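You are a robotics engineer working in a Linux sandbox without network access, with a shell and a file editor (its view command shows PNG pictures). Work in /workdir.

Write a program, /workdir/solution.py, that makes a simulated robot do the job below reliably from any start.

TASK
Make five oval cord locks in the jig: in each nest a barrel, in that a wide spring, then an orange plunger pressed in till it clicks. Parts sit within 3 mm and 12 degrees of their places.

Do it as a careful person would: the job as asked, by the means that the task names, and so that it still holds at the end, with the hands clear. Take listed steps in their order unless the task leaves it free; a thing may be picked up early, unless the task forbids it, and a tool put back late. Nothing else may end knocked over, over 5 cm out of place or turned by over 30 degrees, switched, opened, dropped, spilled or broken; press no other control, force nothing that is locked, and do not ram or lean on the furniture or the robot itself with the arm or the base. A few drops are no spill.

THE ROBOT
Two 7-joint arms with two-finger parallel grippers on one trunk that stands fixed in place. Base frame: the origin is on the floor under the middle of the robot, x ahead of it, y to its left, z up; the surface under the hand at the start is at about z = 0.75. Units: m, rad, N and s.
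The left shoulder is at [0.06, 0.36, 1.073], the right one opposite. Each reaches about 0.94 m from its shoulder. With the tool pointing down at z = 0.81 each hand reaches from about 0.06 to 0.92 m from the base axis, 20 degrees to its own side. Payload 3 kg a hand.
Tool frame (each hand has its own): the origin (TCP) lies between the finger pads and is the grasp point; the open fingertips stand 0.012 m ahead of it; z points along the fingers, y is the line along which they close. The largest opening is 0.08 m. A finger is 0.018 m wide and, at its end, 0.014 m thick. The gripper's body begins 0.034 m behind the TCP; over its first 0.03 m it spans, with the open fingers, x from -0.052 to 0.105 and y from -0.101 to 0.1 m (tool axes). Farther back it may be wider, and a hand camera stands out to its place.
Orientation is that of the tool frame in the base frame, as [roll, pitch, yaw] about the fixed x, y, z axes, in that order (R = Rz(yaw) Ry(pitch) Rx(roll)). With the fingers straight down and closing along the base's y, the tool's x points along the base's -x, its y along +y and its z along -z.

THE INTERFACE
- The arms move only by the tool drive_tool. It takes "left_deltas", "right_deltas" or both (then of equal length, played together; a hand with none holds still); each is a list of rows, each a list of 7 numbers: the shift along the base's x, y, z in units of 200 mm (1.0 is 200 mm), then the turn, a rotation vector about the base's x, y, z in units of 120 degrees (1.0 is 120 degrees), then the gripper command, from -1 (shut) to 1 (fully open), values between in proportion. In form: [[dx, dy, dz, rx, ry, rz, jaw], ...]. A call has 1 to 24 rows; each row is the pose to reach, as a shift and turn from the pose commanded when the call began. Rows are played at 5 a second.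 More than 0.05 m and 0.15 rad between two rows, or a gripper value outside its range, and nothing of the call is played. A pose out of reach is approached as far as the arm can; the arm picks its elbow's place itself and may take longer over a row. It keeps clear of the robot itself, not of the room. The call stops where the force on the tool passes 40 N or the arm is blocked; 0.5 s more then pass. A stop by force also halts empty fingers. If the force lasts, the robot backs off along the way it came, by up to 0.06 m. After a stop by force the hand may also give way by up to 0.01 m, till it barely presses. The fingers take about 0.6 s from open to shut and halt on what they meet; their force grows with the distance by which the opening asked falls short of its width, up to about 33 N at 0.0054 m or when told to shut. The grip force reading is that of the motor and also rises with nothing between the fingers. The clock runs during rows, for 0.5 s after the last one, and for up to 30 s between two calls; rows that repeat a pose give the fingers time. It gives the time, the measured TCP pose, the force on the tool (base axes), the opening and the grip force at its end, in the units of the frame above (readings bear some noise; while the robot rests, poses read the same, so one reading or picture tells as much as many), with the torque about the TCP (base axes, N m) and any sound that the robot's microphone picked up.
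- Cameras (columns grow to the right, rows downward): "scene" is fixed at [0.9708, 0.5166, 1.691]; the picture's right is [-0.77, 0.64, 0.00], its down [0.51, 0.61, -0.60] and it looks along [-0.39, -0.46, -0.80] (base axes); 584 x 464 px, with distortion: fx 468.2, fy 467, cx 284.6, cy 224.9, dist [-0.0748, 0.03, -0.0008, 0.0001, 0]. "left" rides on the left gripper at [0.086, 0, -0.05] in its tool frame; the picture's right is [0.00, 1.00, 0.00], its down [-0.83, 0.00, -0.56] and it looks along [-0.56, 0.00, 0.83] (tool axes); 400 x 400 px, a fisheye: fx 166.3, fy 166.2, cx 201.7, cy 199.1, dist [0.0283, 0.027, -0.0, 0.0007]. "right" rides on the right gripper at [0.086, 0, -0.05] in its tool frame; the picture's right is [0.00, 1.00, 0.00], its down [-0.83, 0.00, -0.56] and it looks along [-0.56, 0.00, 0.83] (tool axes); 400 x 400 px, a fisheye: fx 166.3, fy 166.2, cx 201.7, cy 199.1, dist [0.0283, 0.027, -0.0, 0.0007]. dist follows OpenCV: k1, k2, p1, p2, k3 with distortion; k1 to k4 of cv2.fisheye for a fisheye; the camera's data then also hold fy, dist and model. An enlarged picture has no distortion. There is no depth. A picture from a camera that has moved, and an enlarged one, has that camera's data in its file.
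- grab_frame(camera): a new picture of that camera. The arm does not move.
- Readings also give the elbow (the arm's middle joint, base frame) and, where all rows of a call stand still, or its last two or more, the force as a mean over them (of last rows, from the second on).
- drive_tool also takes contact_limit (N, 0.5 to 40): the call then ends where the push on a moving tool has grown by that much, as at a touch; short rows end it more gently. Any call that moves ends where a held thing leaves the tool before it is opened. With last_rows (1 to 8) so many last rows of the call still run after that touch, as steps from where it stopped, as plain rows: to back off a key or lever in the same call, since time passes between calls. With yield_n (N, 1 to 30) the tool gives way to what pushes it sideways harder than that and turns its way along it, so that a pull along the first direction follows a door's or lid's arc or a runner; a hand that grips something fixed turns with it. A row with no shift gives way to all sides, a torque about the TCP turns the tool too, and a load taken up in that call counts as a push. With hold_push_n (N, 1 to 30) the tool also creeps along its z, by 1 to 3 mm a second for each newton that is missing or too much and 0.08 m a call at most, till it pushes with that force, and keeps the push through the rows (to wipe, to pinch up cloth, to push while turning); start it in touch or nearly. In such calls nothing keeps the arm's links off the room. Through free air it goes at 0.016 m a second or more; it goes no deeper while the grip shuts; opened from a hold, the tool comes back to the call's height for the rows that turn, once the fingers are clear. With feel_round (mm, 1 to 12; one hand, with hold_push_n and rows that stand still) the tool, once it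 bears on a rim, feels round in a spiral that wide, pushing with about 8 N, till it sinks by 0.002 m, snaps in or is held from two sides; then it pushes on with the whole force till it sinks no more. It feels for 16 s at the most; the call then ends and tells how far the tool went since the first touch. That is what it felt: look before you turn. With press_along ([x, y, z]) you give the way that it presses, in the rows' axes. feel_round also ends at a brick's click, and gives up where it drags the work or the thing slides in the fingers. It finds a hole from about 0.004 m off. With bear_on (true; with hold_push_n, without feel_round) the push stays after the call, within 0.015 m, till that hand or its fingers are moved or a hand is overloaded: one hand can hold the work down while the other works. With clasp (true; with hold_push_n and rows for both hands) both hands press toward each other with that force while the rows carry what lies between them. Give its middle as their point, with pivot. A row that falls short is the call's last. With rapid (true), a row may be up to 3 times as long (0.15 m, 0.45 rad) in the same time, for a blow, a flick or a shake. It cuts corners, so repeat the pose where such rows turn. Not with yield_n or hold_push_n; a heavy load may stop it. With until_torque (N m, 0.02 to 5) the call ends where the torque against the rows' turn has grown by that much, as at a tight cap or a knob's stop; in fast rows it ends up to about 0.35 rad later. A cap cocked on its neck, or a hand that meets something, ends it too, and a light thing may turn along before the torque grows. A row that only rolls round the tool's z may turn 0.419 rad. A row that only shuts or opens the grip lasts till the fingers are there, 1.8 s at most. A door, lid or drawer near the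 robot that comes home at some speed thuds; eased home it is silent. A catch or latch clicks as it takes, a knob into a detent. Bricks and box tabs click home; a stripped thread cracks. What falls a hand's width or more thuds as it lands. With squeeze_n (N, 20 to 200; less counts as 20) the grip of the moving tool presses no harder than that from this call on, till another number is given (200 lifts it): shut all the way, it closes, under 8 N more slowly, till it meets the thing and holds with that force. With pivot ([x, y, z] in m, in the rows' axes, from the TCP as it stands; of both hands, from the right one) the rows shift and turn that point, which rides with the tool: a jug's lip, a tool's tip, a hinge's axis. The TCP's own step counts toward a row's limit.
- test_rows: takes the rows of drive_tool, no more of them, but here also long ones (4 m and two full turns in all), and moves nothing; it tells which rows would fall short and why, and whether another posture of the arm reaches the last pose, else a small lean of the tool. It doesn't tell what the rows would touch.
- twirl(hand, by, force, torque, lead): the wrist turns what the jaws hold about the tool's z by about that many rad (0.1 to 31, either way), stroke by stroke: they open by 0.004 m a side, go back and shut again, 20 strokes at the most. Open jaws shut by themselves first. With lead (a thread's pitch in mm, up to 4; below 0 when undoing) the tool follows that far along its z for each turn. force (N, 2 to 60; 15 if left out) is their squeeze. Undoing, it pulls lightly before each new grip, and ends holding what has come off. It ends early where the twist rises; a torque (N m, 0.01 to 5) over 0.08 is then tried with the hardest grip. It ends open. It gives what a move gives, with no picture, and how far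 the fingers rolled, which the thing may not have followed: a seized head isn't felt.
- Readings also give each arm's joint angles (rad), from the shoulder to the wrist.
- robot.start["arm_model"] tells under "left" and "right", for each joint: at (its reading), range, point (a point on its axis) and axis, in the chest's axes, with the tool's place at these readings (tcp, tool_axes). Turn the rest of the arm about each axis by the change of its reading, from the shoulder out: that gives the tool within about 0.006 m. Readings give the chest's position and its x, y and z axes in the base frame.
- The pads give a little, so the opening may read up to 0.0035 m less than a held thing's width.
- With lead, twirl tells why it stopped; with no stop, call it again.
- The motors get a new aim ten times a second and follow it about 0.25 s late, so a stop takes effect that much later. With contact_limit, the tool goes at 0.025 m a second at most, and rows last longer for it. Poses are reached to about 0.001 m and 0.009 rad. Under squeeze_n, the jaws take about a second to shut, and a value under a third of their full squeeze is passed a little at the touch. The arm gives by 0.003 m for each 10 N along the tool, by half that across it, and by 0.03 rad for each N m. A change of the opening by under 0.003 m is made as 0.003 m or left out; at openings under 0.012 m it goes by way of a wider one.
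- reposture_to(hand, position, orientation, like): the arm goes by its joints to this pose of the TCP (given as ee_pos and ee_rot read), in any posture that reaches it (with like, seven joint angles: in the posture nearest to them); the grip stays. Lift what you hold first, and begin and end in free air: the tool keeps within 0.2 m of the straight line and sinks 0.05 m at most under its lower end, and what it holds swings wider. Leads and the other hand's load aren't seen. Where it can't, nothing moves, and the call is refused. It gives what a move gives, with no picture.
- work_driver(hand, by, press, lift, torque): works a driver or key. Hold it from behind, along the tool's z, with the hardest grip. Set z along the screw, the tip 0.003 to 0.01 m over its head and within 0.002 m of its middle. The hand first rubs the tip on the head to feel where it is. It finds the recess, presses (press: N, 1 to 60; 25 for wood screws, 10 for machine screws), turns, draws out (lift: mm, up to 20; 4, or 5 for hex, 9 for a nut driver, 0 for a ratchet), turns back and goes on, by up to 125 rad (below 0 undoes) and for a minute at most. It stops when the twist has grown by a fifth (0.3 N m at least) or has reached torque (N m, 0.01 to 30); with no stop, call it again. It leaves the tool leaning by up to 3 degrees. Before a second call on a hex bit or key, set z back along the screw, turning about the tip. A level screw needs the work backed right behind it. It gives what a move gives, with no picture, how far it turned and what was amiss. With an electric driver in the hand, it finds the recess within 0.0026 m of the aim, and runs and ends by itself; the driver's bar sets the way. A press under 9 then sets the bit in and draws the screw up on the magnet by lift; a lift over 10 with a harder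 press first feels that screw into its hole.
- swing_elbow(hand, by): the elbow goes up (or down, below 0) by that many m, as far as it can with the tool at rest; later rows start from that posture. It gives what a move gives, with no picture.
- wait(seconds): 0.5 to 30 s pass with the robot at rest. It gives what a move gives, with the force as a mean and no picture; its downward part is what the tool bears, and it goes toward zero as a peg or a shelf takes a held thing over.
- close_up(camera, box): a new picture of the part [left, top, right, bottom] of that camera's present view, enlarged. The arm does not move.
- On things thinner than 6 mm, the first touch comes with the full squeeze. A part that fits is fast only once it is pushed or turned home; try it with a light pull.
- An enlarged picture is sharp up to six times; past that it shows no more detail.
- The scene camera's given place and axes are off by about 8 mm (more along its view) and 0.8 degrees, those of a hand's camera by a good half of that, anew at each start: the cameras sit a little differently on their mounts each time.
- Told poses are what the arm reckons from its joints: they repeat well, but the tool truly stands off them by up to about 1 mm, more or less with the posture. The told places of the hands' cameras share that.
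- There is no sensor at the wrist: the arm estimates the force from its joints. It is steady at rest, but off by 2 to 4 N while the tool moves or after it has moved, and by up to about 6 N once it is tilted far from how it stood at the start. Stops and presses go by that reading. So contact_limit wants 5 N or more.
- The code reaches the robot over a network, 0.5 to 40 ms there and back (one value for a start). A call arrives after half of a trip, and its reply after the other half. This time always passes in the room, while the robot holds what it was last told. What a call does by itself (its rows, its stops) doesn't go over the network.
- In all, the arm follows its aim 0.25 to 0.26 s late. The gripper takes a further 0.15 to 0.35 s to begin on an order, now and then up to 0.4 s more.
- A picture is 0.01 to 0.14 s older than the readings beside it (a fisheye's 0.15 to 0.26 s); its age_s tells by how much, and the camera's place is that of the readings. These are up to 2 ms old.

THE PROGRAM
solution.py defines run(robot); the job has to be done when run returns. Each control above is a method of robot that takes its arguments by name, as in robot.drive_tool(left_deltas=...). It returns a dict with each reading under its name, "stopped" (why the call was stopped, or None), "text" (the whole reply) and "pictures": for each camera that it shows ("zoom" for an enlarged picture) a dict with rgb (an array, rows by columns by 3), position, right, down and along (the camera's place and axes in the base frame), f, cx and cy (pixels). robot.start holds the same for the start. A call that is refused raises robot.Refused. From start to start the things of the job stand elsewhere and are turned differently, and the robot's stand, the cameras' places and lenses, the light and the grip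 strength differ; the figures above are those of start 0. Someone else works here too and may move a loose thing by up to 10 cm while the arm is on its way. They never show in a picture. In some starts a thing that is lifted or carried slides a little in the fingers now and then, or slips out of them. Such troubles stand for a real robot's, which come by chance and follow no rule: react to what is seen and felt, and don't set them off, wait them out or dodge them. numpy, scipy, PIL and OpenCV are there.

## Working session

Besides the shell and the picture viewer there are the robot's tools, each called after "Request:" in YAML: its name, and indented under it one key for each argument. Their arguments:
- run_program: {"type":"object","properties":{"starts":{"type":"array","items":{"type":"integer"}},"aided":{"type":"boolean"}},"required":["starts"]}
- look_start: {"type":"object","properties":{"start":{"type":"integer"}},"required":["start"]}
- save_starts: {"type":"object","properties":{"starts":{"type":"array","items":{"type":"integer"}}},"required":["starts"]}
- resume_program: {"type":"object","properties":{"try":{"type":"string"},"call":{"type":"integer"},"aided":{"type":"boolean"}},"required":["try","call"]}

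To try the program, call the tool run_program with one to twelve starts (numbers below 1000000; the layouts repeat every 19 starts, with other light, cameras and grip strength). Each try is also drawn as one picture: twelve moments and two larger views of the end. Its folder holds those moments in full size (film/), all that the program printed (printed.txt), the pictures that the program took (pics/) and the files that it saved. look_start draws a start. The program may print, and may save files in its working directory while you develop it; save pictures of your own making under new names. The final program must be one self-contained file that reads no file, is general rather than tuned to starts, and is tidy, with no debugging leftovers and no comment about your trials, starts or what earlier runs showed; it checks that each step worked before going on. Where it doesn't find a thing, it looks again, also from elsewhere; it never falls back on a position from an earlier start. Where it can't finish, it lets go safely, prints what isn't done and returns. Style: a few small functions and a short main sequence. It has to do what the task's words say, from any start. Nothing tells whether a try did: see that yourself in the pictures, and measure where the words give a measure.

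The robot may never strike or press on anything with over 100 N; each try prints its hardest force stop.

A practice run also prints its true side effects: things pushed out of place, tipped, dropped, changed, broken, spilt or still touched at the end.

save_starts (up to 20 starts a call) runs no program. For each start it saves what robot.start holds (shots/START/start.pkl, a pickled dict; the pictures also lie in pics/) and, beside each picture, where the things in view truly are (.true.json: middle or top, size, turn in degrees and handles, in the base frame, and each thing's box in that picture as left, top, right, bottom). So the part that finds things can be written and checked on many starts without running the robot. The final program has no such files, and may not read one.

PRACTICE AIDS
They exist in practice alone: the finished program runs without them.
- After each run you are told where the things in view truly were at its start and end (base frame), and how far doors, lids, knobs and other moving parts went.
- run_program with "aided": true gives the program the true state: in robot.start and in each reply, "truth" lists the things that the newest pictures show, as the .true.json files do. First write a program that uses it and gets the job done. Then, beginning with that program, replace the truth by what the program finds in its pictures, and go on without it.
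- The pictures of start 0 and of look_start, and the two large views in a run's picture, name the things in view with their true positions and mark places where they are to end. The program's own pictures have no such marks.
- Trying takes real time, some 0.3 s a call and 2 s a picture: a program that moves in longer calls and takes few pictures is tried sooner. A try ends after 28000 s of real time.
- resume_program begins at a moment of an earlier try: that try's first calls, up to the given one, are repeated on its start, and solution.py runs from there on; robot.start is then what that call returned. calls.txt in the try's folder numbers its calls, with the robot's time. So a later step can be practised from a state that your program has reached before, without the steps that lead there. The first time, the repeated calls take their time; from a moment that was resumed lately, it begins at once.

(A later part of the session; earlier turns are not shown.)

```bash
cd /workdir && sed -n 1,420p solution.py
```

```text
"""Assemble five oval cord locks in the jig: barrels, then springs, then plungers.

Lengths are in mm, angles in degrees, poses are 4x4 matrices.  A part's z axis points up
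once it is fitted, its y axis lies along the oval's width, its x axis along the cord hole.
"""
from contextlib import suppress
from copy import copy
from dataclasses import dataclass
from functools import cache, cached_property
from itertools import pairwise, product

import cv2
import numpy as np
from numpy.lib.stride_tricks import sliding_window_view
from scipy.spatial.transform import Rotation

# ---------------------------------------------------------------- poses

inv, norm = np.linalg.inv, np.linalg.norm
UP = np.array([0.0, 0.0, 1.0])


def pose(place=(0, 0, 0), yaw=0.0, tilt=0.0, spin=0.0):
    """A pose from a place and turns about z, the new y and the new z."""
    out = np.eye(4)
    out[:3, :3] = Rotation.from_euler("ZYZ", [yaw, tilt, spin], degrees=True).as_matrix()
    out[:3, 3] = place
    return out


def shifted(at, by):
    out = at.copy()
    out[:3, 3] += by
    return out


def turned(at, by):
    out = at.copy()
    out[:3, :3] = Rotation.from_rotvec(by, degrees=True).as_matrix() @ at[:3, :3]
    return out


def apply(at, points):
    return np.asarray(points, float) @ at[:3, :3].T + at[:3, 3]


def unit(v):
    return v / (np.linalg.norm(v, axis=-1, keepdims=True) + 1e-12)


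def difference(a, b):
    """The shift and the rotation vector that lead from pose b to pose a."""
    turn = Rotation.from_matrix(a[:3, :3] @ b[:3, :3].T).as_rotvec(degrees=True)
    return a[:3, 3] - b[:3, 3], turn


def close(a, b, distance, angle):
    shift, turn = difference(a, b)
    return norm(shift) < distance and norm(turn) < angle


def tilt_of(at):
    return np.degrees(np.arccos(np.clip(at[2, 2], -1, 1)))


def bearing(v):
    return np.degrees(np.arctan2(v[1], v[0]))


# ---------------------------------------------------------------- shapes
# A shape's edges(eye) gives rows of a point and a short step along the visible edge there.


def trace(points):
    points = np.asarray(points, float)
    return np.hstack([(points[1:] + points[:-1]) / 2, np.diff(points, axis=0)])


def ring(a, b, centre, count=32):
    t = (np.arange(count) + 0.5) * 2 * np.pi / count
    step = np.c_[-a * np.sin(t), b * np.cos(t), 0 * t] * 2 * np.pi / count
    return np.hstack([np.c_[a * np.cos(t), b * np.sin(t), 0 * t] + centre, step])


class Wireframe:
    def __init__(self, pieces):
        self.rows = np.vstack(pieces)

    def edges(self, eye):
        return self.rows


class OvalBody:
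    """A turned profile of (z, half width), flattened to an oval, with a cord hole across it."""

    def __init__(self, name, colour, profile, flat, creases, hole, bore=((0, -1),)):
        self.name, self.colour, self.flat, self.bore = name, colour, flat, np.array(bore).T
        self.z, self.r = np.array(profile, float).T
        self.slopes = np.diff(self.r) / np.diff(self.z)
        self.rings = np.array([ring(r * flat, r, (0, 0, z)) for z, r in profile])
        t = np.linspace(0, 2 * np.pi, 21)
        y, z = hole[1] * np.cos(t), hole[0] + hole[1] * np.sin(t)
        rims = [trace(np.c_[side * flat * np.sqrt(r ** 2 - y ** 2), y, z]) for side in (1, -1)
                for r in (np.interp(z, self.z, self.r), np.interp(z, *self.bore)) if r[0] > 0]
        self.creases = np.vstack(rims + [ring(r * flat, r, (0, 0, z)) for z, r in creases])

    def contains(self, points, skin=0.12):
        x, y, z = np.moveaxis(points, -1, 0)
        r = np.hypot(x / self.flat, y)
        return (r < np.interp(z, self.z, self.r, 0, 0) - skin) & (r > np.interp(z, *self.bore, -1) + skin)

    def edges(self, eye):
        squash = np.array([self.flat, 1, 1])
        ex, ey, ez = eye / squash
        z = np.arange(self.z[0] + 0.5, self.z[-1], 1.5)
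        r, slope = np.interp(z, self.z, self.r), self.slopes[np.searchsorted(self.z, z) - 1]
        cosine = (r + slope * (ez - z)) / (np.hypot(ex, ey) + 1e-9)
        z, r, slope, cosine = np.array([z, r, slope, cosine])[:, abs(cosine) < 1]
        rows = [self.creases]
        for side in (1, -1):
            t = np.arctan2(ey, ex) + side * np.arccos(cosine)
            out = np.c_[self.flat * np.cos(t), np.sin(t)]
            rows.append(np.c_[r[:, None] * out, z, 1.5 * slope[:, None] * out, 1.5 + 0 * z])
        points = self.rings[..., :3] / squash
        outward = (points[..., :2] * ([ex, ey] - points[..., :2])).sum(-1) / self.r[:, None]
        slopes, rise = np.r_[1e3, self.slopes, -1e3][:, None], (ez - self.z)[:, None]
        rows.append(self.rings[(outward > slopes[:-1] * rise) != (outward > slopes[1:] * rise)])
        rows = np.vstack(rows)
        rays = rows[:, :3] + np.r_[0.7, 1.5, 3:27:2][:, None, None] * unit(eye - rows[:, :3])
        return rows[~self.contains(rays).any(0)]


class Coil:
    """A wire that has risen to the given heights after the given turns."""

    def __init__(self, name, radius, wire, turns, heights):
        self.name, self.wire, self.flat = name, wire, 1.0
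        self.z, self.r = np.array([heights[0] - wire, heights[-1] + wire]), np.full(2, radius + wire)
        t = np.linspace(0, turns[-1], 89)
        self.rows = trace(np.c_[radius * np.cos(2 * np.pi * t), radius * np.sin(2 * np.pi * t),
                                np.interp(t, turns, heights)])

    def edges(self, eye):
        points, steps = np.hsplit(self.rows, 2)
        aside = self.wire * unit(np.cross(steps, eye - points))
        return np.vstack([np.c_[points + aside, steps], np.c_[points - aside, -steps]])

    def glints(self, eye, up):
        """The stretches of wire that lie level enough to shine."""
        return self.rows[abs(unit(self.rows[:, 3:]) @ up) < 0.7]


class Sunk:
    """A shape that is hidden below a height."""

    def __init__(self, shape, level):
        self.shape, self.level = shape, level

    def edges(self, eye):
        rows = self.shape.edges(eye)
        return rows[rows[:, 2] > self.level]


BARREL = OvalBody("barrel", "grey",
                  [(-14.5, 10.4), (-13.3, 11.2), (-7, 12.7), (0, 13), (7, 12.65), (14.5, 11.4)],
                  0.82, creases=[(-14.5, 10.4), (14.5, 11.4), (14.5, 9.35), (13.3, 8.5)],
                  hole=(1.8, 3.7), bore=[(-12, 8.5), (13.3, 8.5), (14.5, 9.35)])
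PLUNGER = OvalBody("plunger", "orange",
                   [(-14, 7.1), (-12.6, 8.1), (6, 8.1), (6.01, 10.2), (12.5, 10.2), (14.1, 8.9)],
                   0.81, creases=[(6, 10.2)], hole=(-6.5, 3.3))
SPRING = Coil("spring", 5.48, 0.35, turns=[0, 0.7, 4.8, 5.5], heights=[-7.25, -6.45, 6.45, 7.25])
HELD_SPRING = copy(SPRING)  # near enough to be fitted by its edges, on any background
LAYERS = (BARREL, SPRING, PLUNGER)

NESTS = [46.0 * k for k in range(-2, 3)]
NEST = Wireframe([ring(12.2, 14.6, (0, 0, -4.8), 48)])
JIG_CORNERS = np.array([(30, 125, 0), (-30, 125, 0), (-30, -125, 0), (30, -125, 0)])
JIG = Wireframe([ring(12.2, 14.6, (0, y, 0)) for y in NESTS]
                + [trace(np.linspace(a, b, int(norm(a - b) / 4)))
                   for a, b in zip(JIG_CORNERS, np.roll(JIG_CORNERS, 1, 0))])
# The edges of a finger that the hand's camera sees; tool axes, y counted from the pad's face.
FINGER_EDGES = np.array([[(7.62, 1.5, 10.32), (7.7, 12, 10.36)], [(8.83, 9.39, -5.49), (8.76, 9.35, 9)],
                         [(9, 14.09, -5.5), (8.95, 14, 9)], [(8, 8.01, -6.12), (-8, 7.9, -6.2)],
                         [(-8.54, 0.51, -5.78), (-8.66, 7.51, -5.92)],
                         [(9.14, 16.34, -7.8), (9.68, 21.19, -15.91)],
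                         [(-9.11, 8.96, -8.02), (-9.78, 14.05, -16.99)]])

FINGERS = Wireframe([trace(np.linspace(*(edge + [0, 40, 0]) * [1, side, 1], 7))
                     for edge in FINGER_EDGES for side in (1, -1)])


# ---------------------------------------------------------------- fitting shapes to pictures


class View:
    """A pinhole picture; the camera pose's axes are right, down and along."""

    def __init__(self, rgb, camera, f, centre):
        self.rgb, self.camera, self.f, self.centre = rgb, camera, f, np.array(centre, float)
        self.eye = camera[:3, 3]
        smooth = cv2.GaussianBlur(rgb.astype(np.float32), (0, 0), 0.9)
        self.gx, self.gy = (cv2.Sobel(smooth, -1, *d) / 8 for d in ((1, 0), (0, 1)))
        self.grain = 1.2 + 2.5 * np.sqrt(np.percentile((self.gx ** 2 + self.gy ** 2).sum(2), 25))
        red, green, self.blue = cv2.split(smooth)
        reddish, yellowish = (red - green) / (red + 20), (green - self.blue) / (red + 20)
        self.colours = {"orange": (reddish > 0.32) & (yellowish > 0.09),
                        "grey": (reddish < 0.32) & (yellowish < 0.09) & (green < 170)}

    def project(self, points):
        seen = (points - self.eye) @ self.camera[:3, :3]
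        return seen[..., :2] / seen[..., 2:].clip(1) * self.f + self.centre

    def hit(self, pixel, point, normal=UP):
        """Where a pixel's ray meets the plane through a point."""
        ray = self.camera[:3, :3] @ np.r_[(pixel - self.centre) / self.f, 1]
        return self.eye + ray * ((point - self.eye) @ normal) / (ray @ normal)

    def scale(self, point):
        """Pixels per mm at a point."""
        return self.f / ((point - self.eye) @ self.camera[:3, 2]).clip(1)

    def shows(self, pixels, margin=2):
        return ((pixels > margin) & (pixels < np.array(self.rgb.shape[1::-1]) - margin)).all(-1)

    def sample(self, picture, points):
        u, v = np.rint(self.project(points)).astype(int).T
        return picture[v.clip(0, len(picture) - 1), u.clip(0, picture.shape[1] - 1)]

    def from_above(self, f, size):
        """The picture as it would be with the camera turned to look straight down."""
        level = View(self.rgb, pose(self.eye, 90, 180), f, (size / 2, size / 2))
        corners = self.eye + self.camera[:3, 2] * 500 + JIG_CORNERS
        warp = cv2.getPerspectiveTransform(*(np.float32(v.project(corners)) for v in (self, level)))
        return View(cv2.warpPerspective(self.rgb, warp, (size, size)), level.camera, f, level.centre)

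    def through(self, rim):
        """The picture with all but what lies within a rim blanked out."""
        mask = cv2.fillConvexPoly(np.zeros(self.blue.shape), np.int32(self.project(rim) + 0.5), 1) > 0
        rgb = np.where(mask[..., None], self.rgb, np.median(self.rgb[mask], 0))
        return View(rgb, self.camera, self.f, self.centre)

    def outline(self, shape, at):
        """The shape's visible edge points, their pixels, edge normals and lengths in mm."""
        rows = shape.edges((self.eye - at[:3, 3]) @ at[:3, :3])
        points = apply(at, rows[:, :3])
        pixels = self.project(points)
        step = (self.project(apply(at, rows[:, :3] + rows[:, 3:] / 100)) - pixels) * 100
        lengths = norm(step, axis=1) / self.scale(points)
        cell = np.unique(pixels // (2 * self.scale(at[:3, 3])) @ [1, 1e4], return_inverse=True)[1]
        crowding = (np.bincount(cell, lengths)[cell] / 2.4).clip(1)  # edges that coincide count once
        return points, pixels, unit(step[:, ::-1] * [-1, 1]), lengths / crowding

    @cached_property
    def directions(self):
        """Edge directions as vectors at twice the angle: length 1 on any clear edge, else 0."""
        xx, yy, xy = (cv2.GaussianBlur(p.sum(2), (0, 0), 0.8)
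                      for p in (self.gx ** 2, self.gy ** 2, self.gx * self.gy))
        return np.float32(np.dstack([xx - yy, 2 * xy]) / (xx + yy + self.grain ** 2)[..., None])

    def nearest_edges(self, shape, pixels, normals, reach):
        """How far along each normal the best edge lies, and how clear it is (0 to 1)."""
        offsets = np.arange(-np.ceil(reach) - 1, np.ceil(reach) + 2)
        where = (pixels[:, None] + offsets[:, None] * normals[:, None]).astype(np.float32)
        gx, gy = (cv2.remap(g, where, None, cv2.INTER_LINEAR) for g in (self.gx, self.gy))
        nx, ny = normals.T[..., None, None]
        across, along = ((g ** 2).sum(2) for g in (gx * nx + gy * ny, gx * ny - gy * nx))
        clear = ((across - 4 * along) / (across + along + self.grain ** 2)).clip(0)[:, 1:-1]
        a, b, c = (np.sqrt(across[:, k:k + len(offsets) - 2]) for k in range(3))
        clear *= (b >= a) & (b > c)
        if shape is SPRING:  # steel is brighter in blue than what lies behind it
            clear *= (gx * nx + gy * ny)[:, 1:-1, 2] < 0
        offsets = offsets[1:-1] + ((c - a) / (2 * (2 * b - a - c).clip(1e-6))).clip(-0.5, 0.5)
        best = np.arange(len(pixels)), (clear * b ** 0.25 * np.exp(-(offsets / reach) ** 2)).argmax(1)
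        return offsets[best], clear[best]

    def edge_votes(self, shape, guesses, span, stride):
        """For each guess, how well its edges match at every stride of a shift by up to span pixels."""
        field = np.pad(cv2.GaussianBlur(self.directions, (0, 0), stride), [(span,), (span,), (0,)])
        windows = sliding_window_view(field, (2 * span + 1,) * 2, (0, 1))[..., ::stride, ::stride]
        for at in guesses:
            _, pixels, normals, lengths = self.outline(shape, at)
            inside = self.shows(pixels)
            (u, v), (nx, ny) = np.rint(pixels[inside]).astype(int).T, normals[inside].T
            weights = np.float32(np.c_[nx * nx - ny * ny, 2 * nx * ny] * lengths[inside, None])
            yield np.tensordot(weights, windows[v, u], 2) / np.sqrt(lengths.sum())

    def wire_votes(self, shape, at, span):
        """How well a drawing of the wire's glints matches at every shift by up to span pixels."""
        centre, scale = self.project(at[:3, 3]), self.scale(at[:3, 3])
        rows = shape.glints(apply(inv(at), self.eye), at[2, :3])
        wire = self.project(apply(at, rows[:, None, :3] + rows[:, None, 3:] * [[-0.5], [0.5]])) - centre
        size = np.int32(2 * abs(wire).max((0, 1), initial=0) + 4 * scale).clip(8, 400)
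        drawing = np.zeros(3 * size[::-1], np.float32)
        cv2.polylines(drawing, np.int32(3 * (wire + size / 2)), False, 1, max(1, round(2 * scale)))
        drawing = cv2.GaussianBlur(cv2.resize(drawing, size, interpolation=cv2.INTER_AREA), (0, 0), 0.9)
        patch = cv2.getRectSubPix(self.blue, size + 2 * span, centre)
        patch, drawing = (p - 0.9 * cv2.blur(p, (int(3 * scale) | 1,) * 2) for p in (patch, drawing))
        patch[::2] += 8  # stripes keep a plain surface from correlating
        return cv2.matchTemplate(patch, drawing, cv2.TM_CCOEFF_NORMED)


def slide(shape, view, guesses, reach, keep, step=0.5, normal=UP):
    """Shift each guess within a plane to where it matches the picture; give the best few."""
    scale = view.scale(guesses[0][:3, 3])
    span, stride = int(reach * scale) + 1, 1 if shape is SPRING else max(1, round(step * scale))
    tables = ((view.wire_votes(shape, at, span) for at in guesses) if shape is SPRING
              else view.edge_votes(shape, guesses, span, stride))
    found = []
    for at, votes in zip(guesses, tables):
        place, shift = at[:3, 3], np.array(cv2.minMaxLoc(votes)[3]) * stride - span
        found.append((votes.max(), shifted(at, view.hit(view.project(place) + shift, place, normal) - place)))
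    return [at for _, at in sorted(found, key=lambda f: -f[0])[:keep]]


def refine(shape, views, at, slack, reach=1.5, axes=np.eye(4)):
    """Pull a guess onto the edges; slack tells how freely it may move along and about the axes."""
    prior, hold = at, np.kron(np.eye(2), axes[:3, :3].T) / np.c_[list(slack)]
    for span in np.geomspace(0.7 if shape is SPRING else reach, 0.15, 7):
        rows, wanted = [hold], [hold @ np.concatenate(difference(prior, at))]
        for view in views:
            points, pixels, normals, lengths = view.outline(shape, at)
            limit = max(span * view.scale(at[:3, 3]), 1.5)
            offsets, clear = view.nearest_edges(shape, pixels, normals, limit)
            depth = -(normals * (pixels - view.centre)).sum(1) / view.f
            pull = np.c_[normals, depth] @ view.camera[:3, :3].T * view.scale(points)[:, None]
            weight = np.sqrt(clear * lengths / (1 + (2.5 * offsets / limit) ** 2)) / limit
            rows.append(np.c_[pull, np.radians(np.cross(points - at[:3, 3], pull))] * weight[:, None])
            wanted.append(offsets * weight)
        step = np.linalg.lstsq(np.vstack(rows), np.concatenate(wanted), rcond=None)[0]
        at = turned(shifted(at, step[:3]), step[3:])
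    return at


def agreement(shape, view, at):
    """How well a picture confirms the shape at this pose, from 0 to 1."""
    if shape is SPRING:
        return view.wire_votes(shape, at, 1).max()
    _, pixels, normals, lengths = view.outline(shape, at)
    limit = max(0.25 * view.scale(at[:3, 3]), 1.0)
    offsets, clear = view.nearest_edges(shape, pixels, normals, limit * 1.5)
    confirmed = np.minimum(2 * clear, 1) * np.exp(-0.5 * (offsets / limit) ** 2)
    return confirmed @ lengths / (lengths[view.shows(pixels)].sum() + 10)


def best_fit(shape, views, guesses, slack, **options):
    """The best of the refined guesses, with its agreement."""
    poses = [refine(shape, views, at, slack, **options) for at in guesses]
    scores = [np.mean([agreement(shape, view, at) for view in views]) for at in poses]
    return poses[np.argmax(scores)], max(scores)


# ---------------------------------------------------------------- finding parts

LOOSE = (20, 20, 9, 9, 9, 20)  # slack of a fit that the pictures alone decide
SEEN, SURE = 0.4, 0.5  # the agreement from which a sighting may be real, and from which it is


@dataclass(eq=False)
class Part:
    shape: object
    at: np.ndarray
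    score: float = 1.0

    @property
    def place(self):
        return self.at[:3, 3]

    @property
    def lying(self):
        return 20 < tilt_of(self.at) < 160

    @property
    def spin(self):
        """How far a lying part is rolled off its broad side."""
        return (90 - bearing(self.at[2, :3])) % 180 - 90 if self.lying and self.shape is not SPRING else 0

    @property
    def points(self):
        return apply(self.at, np.vstack([ring(r * self.shape.flat, r, (0, 0, z), 16)[:, :3]
                                         for z, r in zip(self.shape.z, self.shape.r)]))


@cache
def resting(shape, tilt, yaw, spin=0):
    """The pose of a part that stands (tilt 0 or 180) or lies (90) on the origin."""
    at = pose((0, 0, 0), yaw, 85 if shape is PLUNGER and tilt == 90 else tilt, spin)
    return shifted(at, -UP * Part(shape, at).points[:, 2].min())


def colour_share(shape, view, points):
    return 1.0 if shape is SPRING else view.sample(view.colours[shape.colour], points).mean()


def rough_fit(shape, view, spot, reach):
    """The best of all the ways in which the shape may rest near a spot."""
    ways = [*product([90], range(0, 360, 15), (0, 130, 230)), *product((0, 180), range(0, 180, 30))]
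    guesses = slide(shape, view, [shifted(resting(shape, *way), spot) for way in ways], reach, 6, 1.0)
    at, score = best_fit(shape, [view], slide(shape, view, guesses, 2, 3), LOOSE, reach=2)
    if 0.7 * SEEN < score < SURE and shape is not SPRING:  # the outline may fit, but not the end or the hole
        at, score = max((at, score), close_fit(shape, [view], [at, at @ pose(tilt=180)], LOOSE),
                        key=lambda fit: fit[1])
    core = (Part(shape, at).points + at[:3, 3]) / 2
    return Part(shape, at, score * min(1, 0.3 + colour_share(shape, view, core)))


def close_fit(shape, views, guesses, slack, reach=4, spin=90, axes=np.eye(4)):
    """The exact pose within a reach and a spin of one of the guesses, and its agreement."""
    coil = isinstance(shape, Coil)
    spins, step = (range(0, 360, 30), 0.15) if coil else (range(-spin, spin + 1, 10), 0.4)
    spun = [at @ pose(spin=by) for at in guesses for by in spins]
    spun = slide(shape, views[-1], spun, reach, 8, step, axes[:3, 2])
    at, score = best_fit(shape, views, spun, slack, reach=3.7 * step, axes=axes)
    if coil:
        at = at @ pose(spin=bearing(guesses[0][:3, 0] @ at[:3, :3]))
    return at, score


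def busy_spots(view, spots):
    """The spots round which the picture has edges in several directions."""
    scale = view.scale(view.hit(np.array(view.blue.shape) / 2, spots[0]))
```

View /workdir/runs/028_start67/film.png

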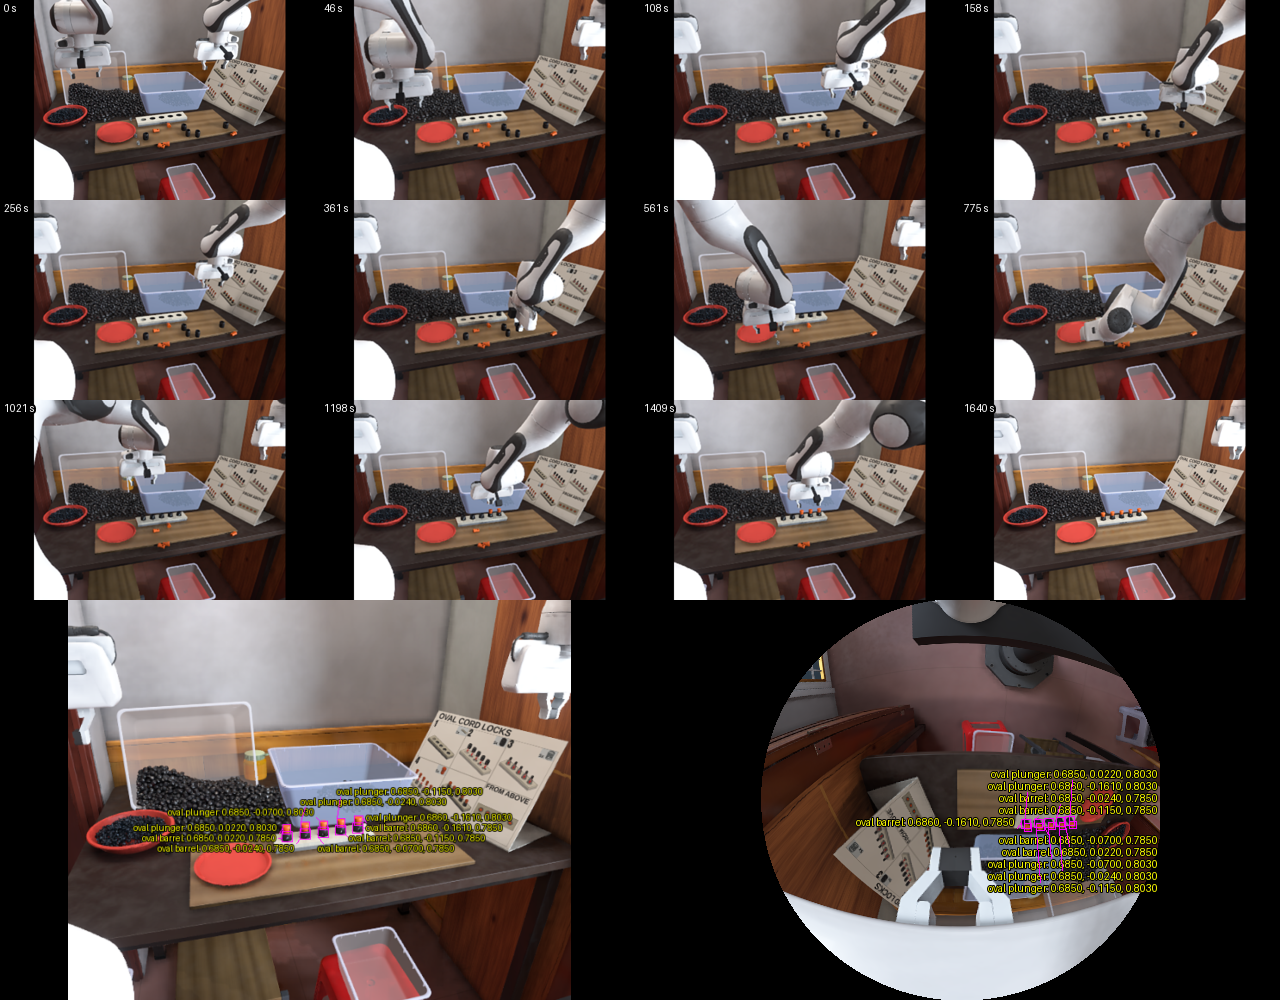

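Request:
run_program:
  starts: [68,69,70,71,72,92,74,75,76]
  aided: false

```text
start 68: the program ran to its end; ended at 1341 s after 639 calls; force stops 0; side effects: none; picture: runs/029_start68/film.png
truly, at the start (base frame, m): oval barrel middle [0.518, -0.234, 0.76], turned 97.0 degrees; wide spring middle [0.663, -0.006, 0.766], turned -50.0 degrees; oval barrel middle [0.519, 0.149, 0.76], turned -87.0 degrees; wide spring middle [0.797, 0.005, 0.757], turned -83.0 degrees; oval barrel middle [0.565, -0.169, 0.773], turned 52.0 degrees; wide spring middle [0.659, 0.213, 0.757], turned -130.0 degrees; oval barrel middle [0.606, 0.04, 0.773], turned -135.0 degrees; wide spring middle [0.579, -0.07, 0.766], turned -169.0 degrees; oval barrel middle [0.52, -0.433, 0.762], turned -97.0 degrees; wide spring middle [0.781, 0.062, 0.766], turned 140.0 degrees; oval plunger middle [0.736, -0.364, 0.766], turned 7.0 degrees; oval plunger middle [0.652, -0.185, 0.766], turned -62.0 degrees; oval plunger middle [0.678, -0.132, 0.766], turned -131.0 degrees; oval plunger middle [0.685, -0.32, 0.766], turned 127.0 degrees; oval plunger middle [0.611, -0.11, 0.766], turned 125.0 degrees; cord lock barrel middle [0.786, 0.252, 0.758], turned -149.0 degrees
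truly, at the end (base frame, m): oval barrel middle [0.735, -0.119, 0.785], turned -89.0 degrees; wide spring middle [0.735, -0.166, 0.781], turned -77.0 degrees; oval barrel middle [0.735, -0.073, 0.785], turned 91.0 degrees; oval barrel middle [0.736, -0.028, 0.785], turned -89.0 degrees; wide spring middle [0.735, -0.072, 0.781], turned 127.0 degrees; oval barrel middle [0.736, -0.166, 0.785], turned 90.0 degrees; wide spring middle [0.736, -0.21, 0.781], turned 172.0 degrees; oval barrel middle [0.735, -0.211, 0.785], turned 91.0 degrees; wide spring middle [0.735, -0.028, 0.781], turned 131.0 degrees; oval plunger middle [0.735, -0.211, 0.803], turned 91.0 degrees; oval plunger middle [0.735, -0.119, 0.803], turned 89.0 degrees; oval plunger middle [0.735, -0.073, 0.803], turned 90.0 degrees; oval plunger middle [0.736, -0.166, 0.803], turned 90.0 degrees; oval plunger middle [0.736, -0.028, 0.803], turned 90.0 degrees
Looking again: the barrel does not sit where it was put.
All five cord locks are made.

start 69: the program ran to its end; ended at 1106 s after 546 calls; force stops 0; side effects: none; picture: runs/029_start69/film.png
truly, at the start (base frame, m): oval barrel middle [0.578, -0.084, 0.762], turned -83.0 degrees; wide spring middle [0.823, 0.114, 0.766], turned -154.0 degrees; oval barrel middle [0.861, 0.167, 0.76], turned 96.0 degrees; wide spring middle [0.659, 0.017, 0.766], turned -156.0 degrees; oval barrel middle [0.726, -0.118, 0.773], turned -41.0 degrees; wide spring middle [0.706, 0.27, 0.757], turned -134.0 degrees; oval barrel middle [0.616, -0.189, 0.773], turned 38.0 degrees; wide spring middle [0.741, 0.151, 0.768], turned 35.0 degrees; oval barrel middle [0.641, -0.14, 0.773], turned -49.0 degrees; wide spring middle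 [0.639, -0.012, 0.766], turned -97.0 degrees; oval plunger middle [0.694, -0.274, 0.766], turned 59.0 degrees; oval plunger middle [0.763, -0.293, 0.766], turned 36.0 degrees; oval plunger middle [0.65, -0.068, 0.766], turned 53.0 degrees; oval plunger middle [0.625, -0.366, 0.766], turned 172.0 degrees; oval plunger middle [0.585, -0.267, 0.757], turned 14.0 degrees; cord lock barrel middle [0.836, 0.302, 0.758], turned -149.0 degrees
truly, at the end (base frame, m): oval barrel middle [0.785, -0.024, 0.785], turned -90.0 degrees; wide spring middle [0.786, 0.023, 0.781], turned -149.0 degrees; oval barrel middle [0.785, -0.116, 0.785], turned -90.0 degrees; wide spring middle [0.786, -0.116, 0.781], turned -174.0 degrees; oval barrel middle [0.785, 0.023, 0.785], turned -90.0 degrees; wide spring middle [0.785, -0.069, 0.781], turned 126.0 degrees; oval barrel middle [0.784, -0.161, 0.785], turned -90.0 degrees; wide spring middle [0.786, -0.024, 0.781], turned -53.0 degrees; oval barrel middle [0.786, -0.07, 0.785], turned -90.0 degrees; wide spring middle [0.784, -0.161, 0.781], turned -130.0 degrees; oval plunger middle [0.785, -0.024, 0.803], turned 88.0 degrees; oval plunger middle [0.785, -0.116, 0.803], turned 90.0 degrees; oval plunger middle [0.785, 0.023, 0.803], turned 92.0 degrees; oval plunger middle [0.784, -0.161, 0.803], turned 90.0 degrees; oval plunger middle [0.786, -0.07, 0.803], turned -90.0 degrees
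All five cord locks are made.

start 70: the program ran to its end; ended at 1280 s after 617 calls; force stops 0; side effects: none; picture: runs/029_start70/film.png
truly, at the start (base frame, m): oval barrel middle [0.638, -0.023, 0.773], turned 69.0 degrees; wide spring middle [0.702, 0.17, 0.768], turned 79.0 degrees; oval barrel middle [0.751, 0.215, 0.775], turned -159.0 degrees; wide spring middle [0.856, 0.265, 0.756], turned 99.0 degrees; oval barrel middle [0.87, 0.131, 0.76], turned 93.0 degrees; wide spring middle [0.774, 0.309, 0.757], turned 176.0 degrees; oval barrel middle [0.719, -0.086, 0.773], turned 57.0 degrees; wide spring middle [0.837, 0.197, 0.766], turned 86.0 degrees; oval barrel middle [0.624, -0.272, 0.773], turned -3.0 degrees; wide spring middle [0.602, -0.008, 0.757], turned 98.0 degrees; oval plunger middle [0.701, -0.263, 0.766], turned 174.0 degrees; oval plunger middle [0.619, -0.143, 0.766], turned 2.0 degrees; oval plunger middle [0.703, -0.198, 0.766], turned 78.0 degrees; oval plunger middle [0.644, -0.181, 0.766], turned -21.0 degrees; oval plunger middle [0.708, -0.158, 0.766], turned 75.0 degrees; cord lock board middle [0.725, -0.02, 0.759], turned -90.0 degrees
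truly, at the end (base frame, m): oval barrel middle [0.785, 0.072, 0.785], turned 90.0 degrees; wide spring middle [0.785, 0.071, 0.781], turned -27.0 degrees; oval barrel middle [0.785, -0.066, 0.785], turned 90.0 degrees; oval barrel middle [0.785, 0.026, 0.785], turned 89.0 degrees; oval barrel middle [0.785, -0.021, 0.785], turned 90.0 degrees; wide spring middle [0.785, 0.027, 0.781], turned 89.0 degrees; oval barrel middle [0.785, -0.111, 0.785], turned -89.0 degrees; wide spring middle [0.785, -0.111, 0.781], turned 105.0 degrees; oval plunger middle [0.785, -0.111, 0.803], turned 91.0 degrees; oval plunger middle [0.785, 0.072, 0.803], turned 90.0 degrees; oval plunger middle [0.785, -0.066, 0.803], turned 90.0 degrees; oval plunger middle [0.785, -0.021, 0.803], turned 90.0 degrees; oval plunger middle [0.785, 0.026, 0.803], turned 88.0 degrees
Looking again: the spring is not where it was seen.
All five cord locks are made.

start 71: the program ran to its end; ended at 1256 s after 583 calls; force stops 0; side effects: none; picture: runs/029_start71/film.png
truly, at the start (base frame, m): oval barrel middle [0.729, 0.26, 0.775], turned 134.0 degrees; wide spring middle [0.614, 0.086, 0.766], turned 71.0 degrees; oval barrel middle [0.594, 0.046, 0.773], turned -83.0 degrees; wide spring middle [0.678, 0.283, 0.768], turned -175.0 degrees; oval barrel middle [0.784, 0.243, 0.773], turned 163.0 degrees; wide spring middle [0.675, 0.392, 0.757], turned -30.0 degrees; oval barrel middle [0.654, -0.156, 0.773], turned 73.0 degrees; wide spring middle [0.551, 0.18, 0.757], turned -91.0 degrees; oval barrel middle [0.593, -0.109, 0.773], turned -36.0 degrees; wide spring middle [0.599, 0.289, 0.766], turned 172.0 degrees; oval plunger middle [0.646, -0.076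, 0.766], turned 73.0 degrees; oval plunger middle [0.567, -0.069, 0.766], turned 3.0 degrees; oval plunger middle [0.672, 0.029, 0.766], turned -15.0 degrees; oval plunger middle [0.663, -0.232, 0.766], turned 146.0 degrees; oval plunger middle [0.548, -0.001, 0.757], turned -166.0 degrees; nest jig middle [0.735, 0.03, 0.77], turned -90.0 degrees
truly, at the end (base frame, m): oval barrel middle [0.735, -0.015, 0.785], turned 92.0 degrees; oval barrel middle [0.735, 0.076, 0.785], turned -89.0 degrees; wide spring middle [0.735, 0.076, 0.781], turned 78.0 degrees; oval barrel middle [0.735, 0.121, 0.785], turned 90.0 degrees; oval barrel middle [0.735, -0.061, 0.785], turned 90.0 degrees; oval barrel middle [0.735, 0.029, 0.785], turned -90.0 degrees; wide spring middle [0.736, 0.121, 0.781], turned -164.0 degrees; oval plunger middle [0.735, -0.015, 0.803], turned 92.0 degrees; oval plunger middle [0.735, 0.029, 0.803], turned 90.0 degrees; oval plunger middle [0.735, 0.121, 0.803], turned 90.0 degrees; oval plunger middle [0.735, -0.061, 0.803], turned 91.0 degrees; oval plunger middle [0.735, 0.076, 0.803], turned 92.0 degrees; tall cupboard left door middle [0.408, -0.751, 0.956], turned to 0.0 degrees (shut 0.0, open 100.0)
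truly, parts that move: tall cupboard left door turns from 0 (shut) to 100 (open) degrees: 0 at the start, 0 to 0 on the way, 0 at the end
Looking again: the barrel is not where it was seen.
All five cord locks are made.

start 72: the program ran to its end; ended at 1002 s after 490 calls; force stops 0; side effects: none; picture: runs/029_start72/film.png
truly, at the start (base frame, m): oval barrel middle [0.615, 0.059, 0.773], turned -119.0 degrees; wide spring middle [0.829, 0.092, 0.766], turned -95.0 degrees; oval barrel middle [0.701, 0.025, 0.773], turned 23.0 degrees; wide spring middle [0.614, 0.168, 0.766], turned -163.0 degrees; oval barrel middle [0.741, 0.101, 0.775], turned -163.0 degrees; wide spring middle [0.683, 0.279, 0.757], turned 60.0 degrees; oval barrel middle [0.726, -0.15, 0.773], turned -13.0 degrees; wide spring middle [0.63, 0.023, 0.766], turned 98.0 degrees; oval barrel middle [0.698, -0.254, 0.773], turned 114.0 degrees; wide spring middle [0.834, 0.176, 0.766], turned 49.0 degrees; oval plunger middle [0.731, -0.324, 0.766], turned 111.0 degrees; oval plunger middle [0.689, -0.306, 0.766], turned -89.0 degrees; oval plunger middle [0.619, -0.227, 0.766], turned -44.0 degrees; oval plunger middle [0.596, -0.155, 0.764], turned -74.0 degrees; oval plunger middle [0.625, -0.086, 0.766], turned -126.0 degrees; cord lock board middle [0.725, -0.07, 0.759], turned -90.0 degrees
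truly, at the end (base frame, m): oval barrel middle [0.786, 0.022, 0.785], turned -90.0 degrees; wide spring middle [0.786, 0.023, 0.781], turned -108.0 degrees; oval barrel middle [0.786, -0.116, 0.785], turned -90.0 degrees; oval barrel middle [0.786, -0.07, 0.785], turned 90.0 degrees; oval barrel middle [0.786, -0.024, 0.785], turned -90.0 degrees; oval barrel middle [0.786, -0.162, 0.785], turned 90.0 degrees; wide spring middle [0.785, -0.024, 0.781], turned 46.0 degrees; oval plunger middle [0.786, -0.162, 0.803], turned 89.0 degrees; oval plunger middle [0.786, -0.116, 0.803], turned 89.0 degrees; oval plunger middle [0.786, -0.07, 0.803], turned 93.0 degrees; oval plunger middle [0.786, -0.024, 0.803], turned 90.0 degrees; oval plunger middle [0.786, 0.022, 0.803], turned 90.0 degrees
All five cord locks are made.

start 92: the program ran to its end; ended at 1284 s after 620 calls; force stops 0; side effects: none; picture: runs/029_start92/film.png
truly, at the start (base frame, m): oval barrel middle [0.475, 0.18, 0.773], turned 101.0 degrees; wide spring middle [0.552, 0.305, 0.768], turned 160.0 degrees; oval barrel middle [0.425, -0.152, 0.76], turned 89.0 degrees; wide spring middle [0.582, 0.108, 0.766], turned -145.0 degrees; oval barrel middle [0.491, 0.267, 0.773], turned -68.0 degrees; wide spring middle [0.547, 0.419, 0.757], turned -85.0 degrees; oval barrel middle [0.425, -0.076, 0.76], turned 97.0 degrees; wide spring middle [0.448, 0.313, 0.756], turned -92.0 degrees; oval barrel middle [0.526, 0.13, 0.773], turned -162.0 degrees; wide spring middle [0.521, 0.086, 0.766], turned 60.0 degrees; oval plunger middle [0.593, -0.091, 0.766], turned -7.0 degrees; oval plunger middle [0.655, -0.19, 0.766], turned -138.0 degrees; oval plunger middle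 [0.56, 0.065, 0.766], turned -133.0 degrees; oval plunger middle [0.66, -0.141, 0.766], turned -10.0 degrees; oval plunger middle [0.519, -0.181, 0.766], turned -108.0 degrees; cord lock barrel middle [0.686, 0.452, 0.758], turned -149.0 degrees
truly, at the end (base frame, m): oval barrel middle [0.636, 0.08, 0.785], turned 90.0 degrees; oval barrel middle [0.635, -0.012, 0.785], turned -91.0 degrees; oval barrel middle [0.636, 0.171, 0.785], turned -90.0 degrees; wide spring middle [0.636, 0.172, 0.781], turned 142.0 degrees; oval barrel middle [0.635, 0.035, 0.785], turned -90.0 degrees; wide spring middle [0.635, 0.126, 0.781], turned 37.0 degrees; oval barrel middle [0.636, 0.126, 0.785], turned -90.0 degrees; wide spring middle [0.635, -0.013, 0.781], turned -43.0 degrees; oval plunger middle [0.636, 0.08, 0.803], turned 90.0 degrees; oval plunger middle [0.635, -0.012, 0.803], turned 88.0 degrees; oval plunger middle [0.636, 0.171, 0.803], turned 91.0 degrees; oval plunger middle [0.636, 0.126, 0.803], turned -90.0 degrees; oval plunger middle [0.635, 0.035, 0.803], turned 88.0 degrees; tall cupboard left door middle [0.308, -0.701, 0.956], turned to 0.0 degrees (shut 0.0, open 100.0); cord lock leaflet middle [0.715, -0.39, 0.883], turned -165.0 degrees
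truly, parts that move: tall cupboard left door turns from 0 (shut) to 100 (open) degrees: 0 at the start, 0 to 0 on the way, 0 at the end
Looking again: the left hand did not arrive (stopped in row 8 (left hand): the held thing left the tool; the commanded pose is now the measured one).
All five cord locks are made.

start 74: the program ran to its end; ended at 1251 s after 588 calls; force stops 0; side effects: none; picture: runs/029_start74/film.png
truly, at the start (base frame, m): oval barrel middle [0.565, 0.138, 0.773], turned -43.0 degrees; wide spring middle [0.584, 0.069, 0.766], turned 174.0 degrees; oval barrel middle [0.635, -0.15, 0.773], turned 169.0 degrees; wide spring middle [0.649, 0.158, 0.766], turned 156.0 degrees; oval barrel middle [0.674, 0.095, 0.773], turned 94.0 degrees; wide spring middle [0.609, 0.308, 0.766], turned -102.0 degrees; oval barrel middle [0.528, -0.217, 0.76], turned -74.0 degrees; wide spring middle [0.57, 0.178, 0.766], turned 70.0 degrees; oval barrel middle [0.605, -0.076, 0.773], turned -56.0 degrees; wide spring middle [0.577, -0.021, 0.766], turned -166.0 degrees; oval plunger middle [0.698, -0.271, 0.766], turned 177.0 degrees; oval plunger middle [0.589, -0.141, 0.766], turned -24.0 degrees; oval plunger middle [0.627, 0.012, 0.766], turned -60.0 degrees; oval plunger middle [0.738, -0.154, 0.766], turned 17.0 degrees; oval plunger middle [0.588, -0.26, 0.766], turned -139.0 degrees; cord lock leaflet middle [0.815, -0.44, 0.883], turned -165.0 degrees
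truly, at the end (base frame, m): oval barrel middle [0.735, -0.016, 0.785], turned -90.0 degrees; oval barrel middle [0.735, 0.031, 0.785], turned 90.0 degrees; wide spring middle [0.736, 0.075, 0.781], turned 43.0 degrees; oval barrel middle [0.735, 0.075, 0.785], turned 91.0 degrees; oval barrel middle [0.735, -0.061, 0.785], turned 90.0 degrees; wide spring middle [0.736, 0.123, 0.781], turned -42.0 degrees; oval barrel middle [0.735, 0.122, 0.785], turned -90.0 degrees; oval plunger middle [0.735, -0.061, 0.803], turned 89.0 degrees; oval plunger middle [0.735, 0.075, 0.803], turned 93.0 degrees; oval plunger middle [0.735, 0.122, 0.803], turned 90.0 degrees; oval plunger middle [0.735, 0.031, 0.803], turned 90.0 degrees; oval plunger middle [0.735, -0.016, 0.803], turned 90.0 degrees; tall cupboard left door middle [0.408, -0.751, 0.956], turned to 0.0 degrees (shut 0.0, open 100.0)
truly, parts that move: tall cupboard left door turns from 0 (shut) to 100 (open) degrees: 0 at the start, 0 to 0 on the way, 0 at the end
Looking again: the left hand did not arrive (out of reach).
All five cord locks are made.

start 75: the program ran to its end; ended at 1108 s after 545 calls; force stops 0; side effects: none; picture: runs/029_start75/film.png
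truly, at the start (base frame, m): oval barrel middle [0.634, -0.179, 0.773], turned 155.0 degrees; wide spring middle [0.618, 0.09, 0.766], turned -177.0 degrees; oval barrel middle [0.542, -0.154, 0.773], turned -142.0 degrees; wide spring middle [0.734, 0.225, 0.766], turned -46.0 degrees; oval barrel middle [0.776, 0.168, 0.76], turned 75.0 degrees; wide spring middle [0.523, 0.264, 0.766], turned -101.0 degrees; oval barrel middle [0.468, 0.011, 0.76], turned -93.0 degrees; wide spring middle [0.523, 0.128, 0.766], turned -72.0 degrees; oval barrel middle [0.557, -0.314, 0.773], turned 136.0 degrees; wide spring middle [0.551, 0.128, 0.766], turned 116.0 degrees; oval plunger middle [0.544, 0.081, 0.766], turned -66.0 degrees; oval plunger middle [0.647, -0.3, 0.766], turned -58.0 degrees; oval plunger middle [0.534, -0.1, 0.766], turned -53.0 degrees; oval plunger middle [0.516, -0.203, 0.766], turned 124.0 degrees; oval plunger middle [0.705, -0.224, 0.766], turned -74.0 degrees; cord lock barrel middle [0.736, 0.352, 0.758], turned -149.0 degrees
truly, at the end (base frame, m): oval barrel middle [0.685, -0.02, 0.785], turned 90.0 degrees; oval barrel middle [0.686, 0.026, 0.785], turned 90.0 degrees; wide spring middle [0.686, 0.026, 0.781], turned -54.0 degrees; oval barrel middle [0.685, -0.066, 0.785], turned 90.0 degrees; wide spring middle [0.686, 0.071, 0.781], turned 167.0 degrees; oval barrel middle [0.686, 0.071, 0.785], turned 90.0 degrees; wide spring middle [0.684, -0.066, 0.781], turned -139.0 degrees; oval barrel middle [0.685, -0.111, 0.785], turned 90.0 degrees; wide spring middle [0.685, -0.02, 0.781], turned 6.0 degrees; oval plunger middle [0.686, 0.071, 0.803], turned 90.0 degrees; oval plunger middle [0.685, -0.111, 0.803], turned 88.0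 degrees; oval plunger middle [0.686, 0.026, 0.803], turned 91.0 degrees; oval plunger middle [0.685, -0.02, 0.803], turned 90.0 degrees; oval plunger middle [0.685, -0.066, 0.803], turned 87.0 degrees
All five cord locks are made.

start 76: the program ran to its end; ended at 2353 s after 931 calls; force stops 0; side effects: lk plunger2 on the floor; picture: runs/029_start76/film.png
truly, at the start (base frame, m): oval barrel middle [0.656, 0.218, 0.775], turned 25.0 degrees; wide spring middle [0.724, 0.228, 0.766], turned -26.0 degrees; oval barrel middle [0.533, 0.02, 0.773], turned -158.0 degrees; wide spring middle [0.576, 0.06, 0.766], turned 131.0 degrees; oval barrel middle [0.58, 0.22, 0.775], turned -50.0 degrees; wide spring middle [0.585, 0.337, 0.766], turned -128.0 degrees; oval barrel middle [0.599, 0.282, 0.775], turned -89.0 degrees; wide spring middle [0.655, 0.254, 0.768], turned -150.0 degrees; oval barrel middle [0.48, -0.122, 0.76], turned 81.0 degrees; wide spring middle [0.528, 0.113, 0.766], turned -102.0 degrees; oval plunger middle [0.592, -0.216, 0.766], turned -11.0 degrees; oval plunger middle [0.544, -0.259, 0.766], turned 39.0 degrees; oval plunger middle [0.692, -0.193, 0.766], turned 57.0 degrees; oval plunger middle [0.498, -0.262, 0.759], turned -16.0 degrees; oval plunger middle [0.653, -0.237, 0.766], turned -164.0 degrees; cord lock board middle [0.625, 0.03, 0.759], turned -90.0 degrees
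truly, at the end (base frame, m): oval barrel middle [0.685, 0.077, 0.785], turned -90.0 degrees; wide spring middle [0.684, 0.075, 0.781], turned -26.0 degrees; oval barrel middle [0.685, 0.031, 0.785], turned 90.0 degrees; wide spring middle [0.685, -0.062, 0.781], turned 38.0 degrees; oval barrel middle [0.686, 0.121, 0.785], turned -90.0 degrees; wide spring middle [0.686, 0.121, 0.781], turned 105.0 degrees; oval barrel middle [0.685, -0.015, 0.785], turned -89.0 degrees; wide spring middle [0.686, 0.031, 0.781], turned 100.0 degrees; oval barrel middle [0.685, -0.061, 0.785], turned -90.0 degrees; wide spring middle [0.685, -0.015, 0.781], turned 170.0 degrees; oval plunger middle [0.685, 0.031, 0.803], turned 89.0 degrees; oval plunger middle [0.685, 0.077, 0.803], turned -90.0 degrees; oval plunger middle [0.076, -0.364, 0.007], turned 174.0 degrees; oval plunger middle [0.685, -0.061, 0.803], turned 89.0 degrees; oval plunger middle [0.685, -0.015, 0.803], turned 89.0 degrees; tall cupboard left door middle [0.358, -0.751, 0.956], turned to 0.0 degrees (shut 0.0, open 100.0)
truly, parts that move: tall cupboard left door turns from 0 (shut) to 100 (open) degrees: 0 at the start, 0 to 0 on the way, 0 at the end
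Looking again: the left hand did not arrive (stopped in row 9 (left hand): the held thing left the tool; the commanded pose is now the measured one).
Looking again: the right hand did not arrive (stopped in row 16 (right hand): the held thing left the tool; the commanded pose is now the measured one).
Looking again: the right hand did not arrive (stopped in row 21 (right hand): the held thing left the tool; the commanded pose is now the measured one).
Looking again: no plunger is in sight.
Looking again: no plunger is in sight.
Looking again: no plunger is in sight.
Looking again: no plunger is in sight.
Looking again: no plunger is in sight.
Looking again: no plunger is in sight.
Looking again: no plunger is in sight.
Looking again: no plunger is in sight.
Looking again: no plunger is in sight.
Not done: nest 5 lacks its plunger
```

View /workdir/runs/029_start76/film.png

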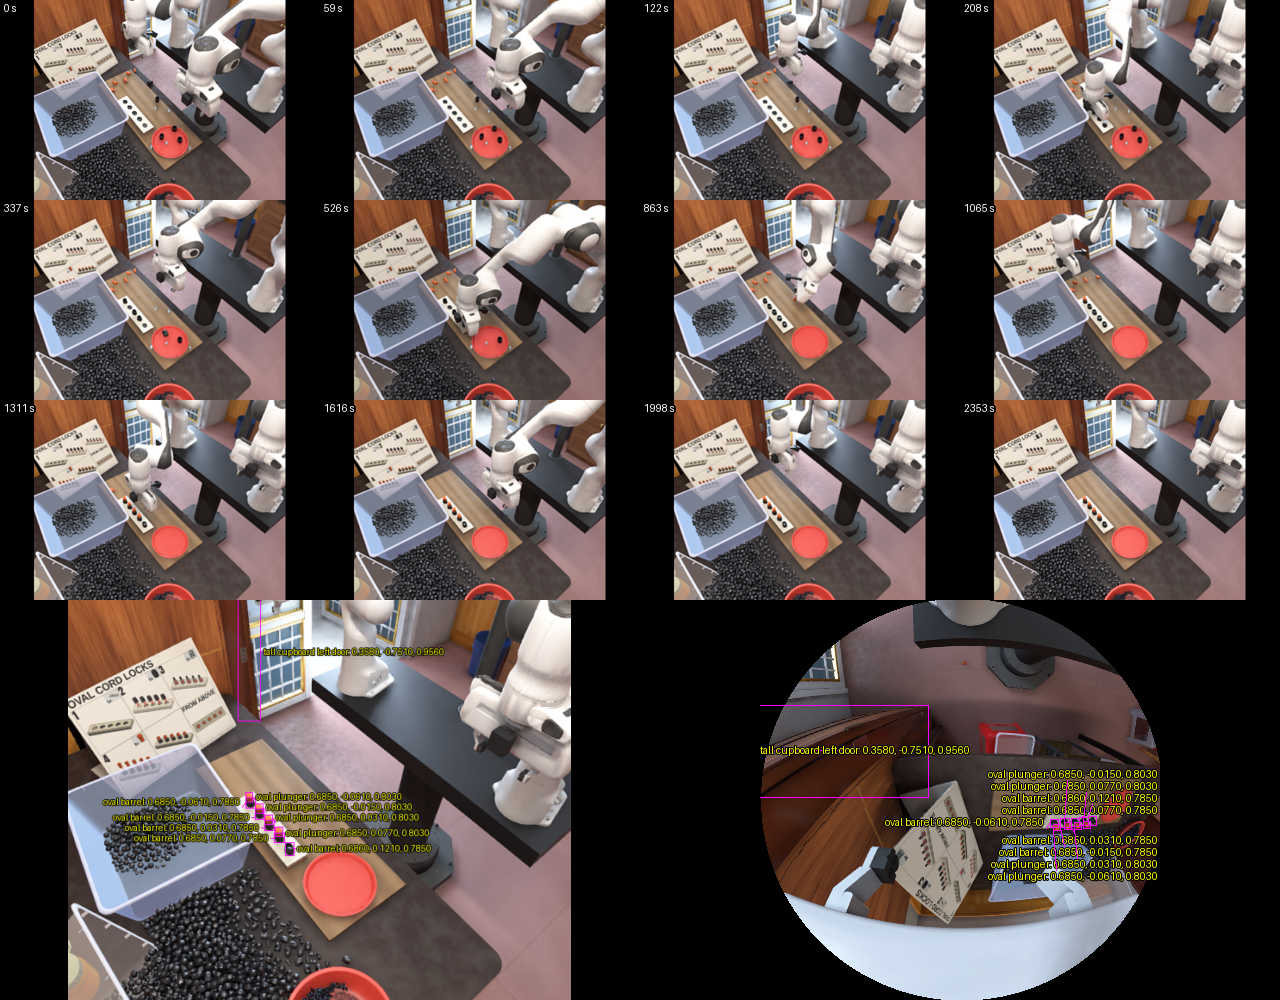

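```bash
cd /workdir && ls runs/029_start76 && ls runs/029_start76/pics | wc -l && grep -n -i -E "left the tool|thud" runs/029_start76/calls.txt | cut -c1-400; head -5 runs/029_start76/calls.txt | cut -c1-300
```

```text
calls.txt
film
film.png
pics
printed.txt
solution.py
632
1 3.4 s drive_tool
2 6.4 s drive_tool
3 6.4 s close_up
4 10.2 s drive_tool
5 10.2 s close_up
```

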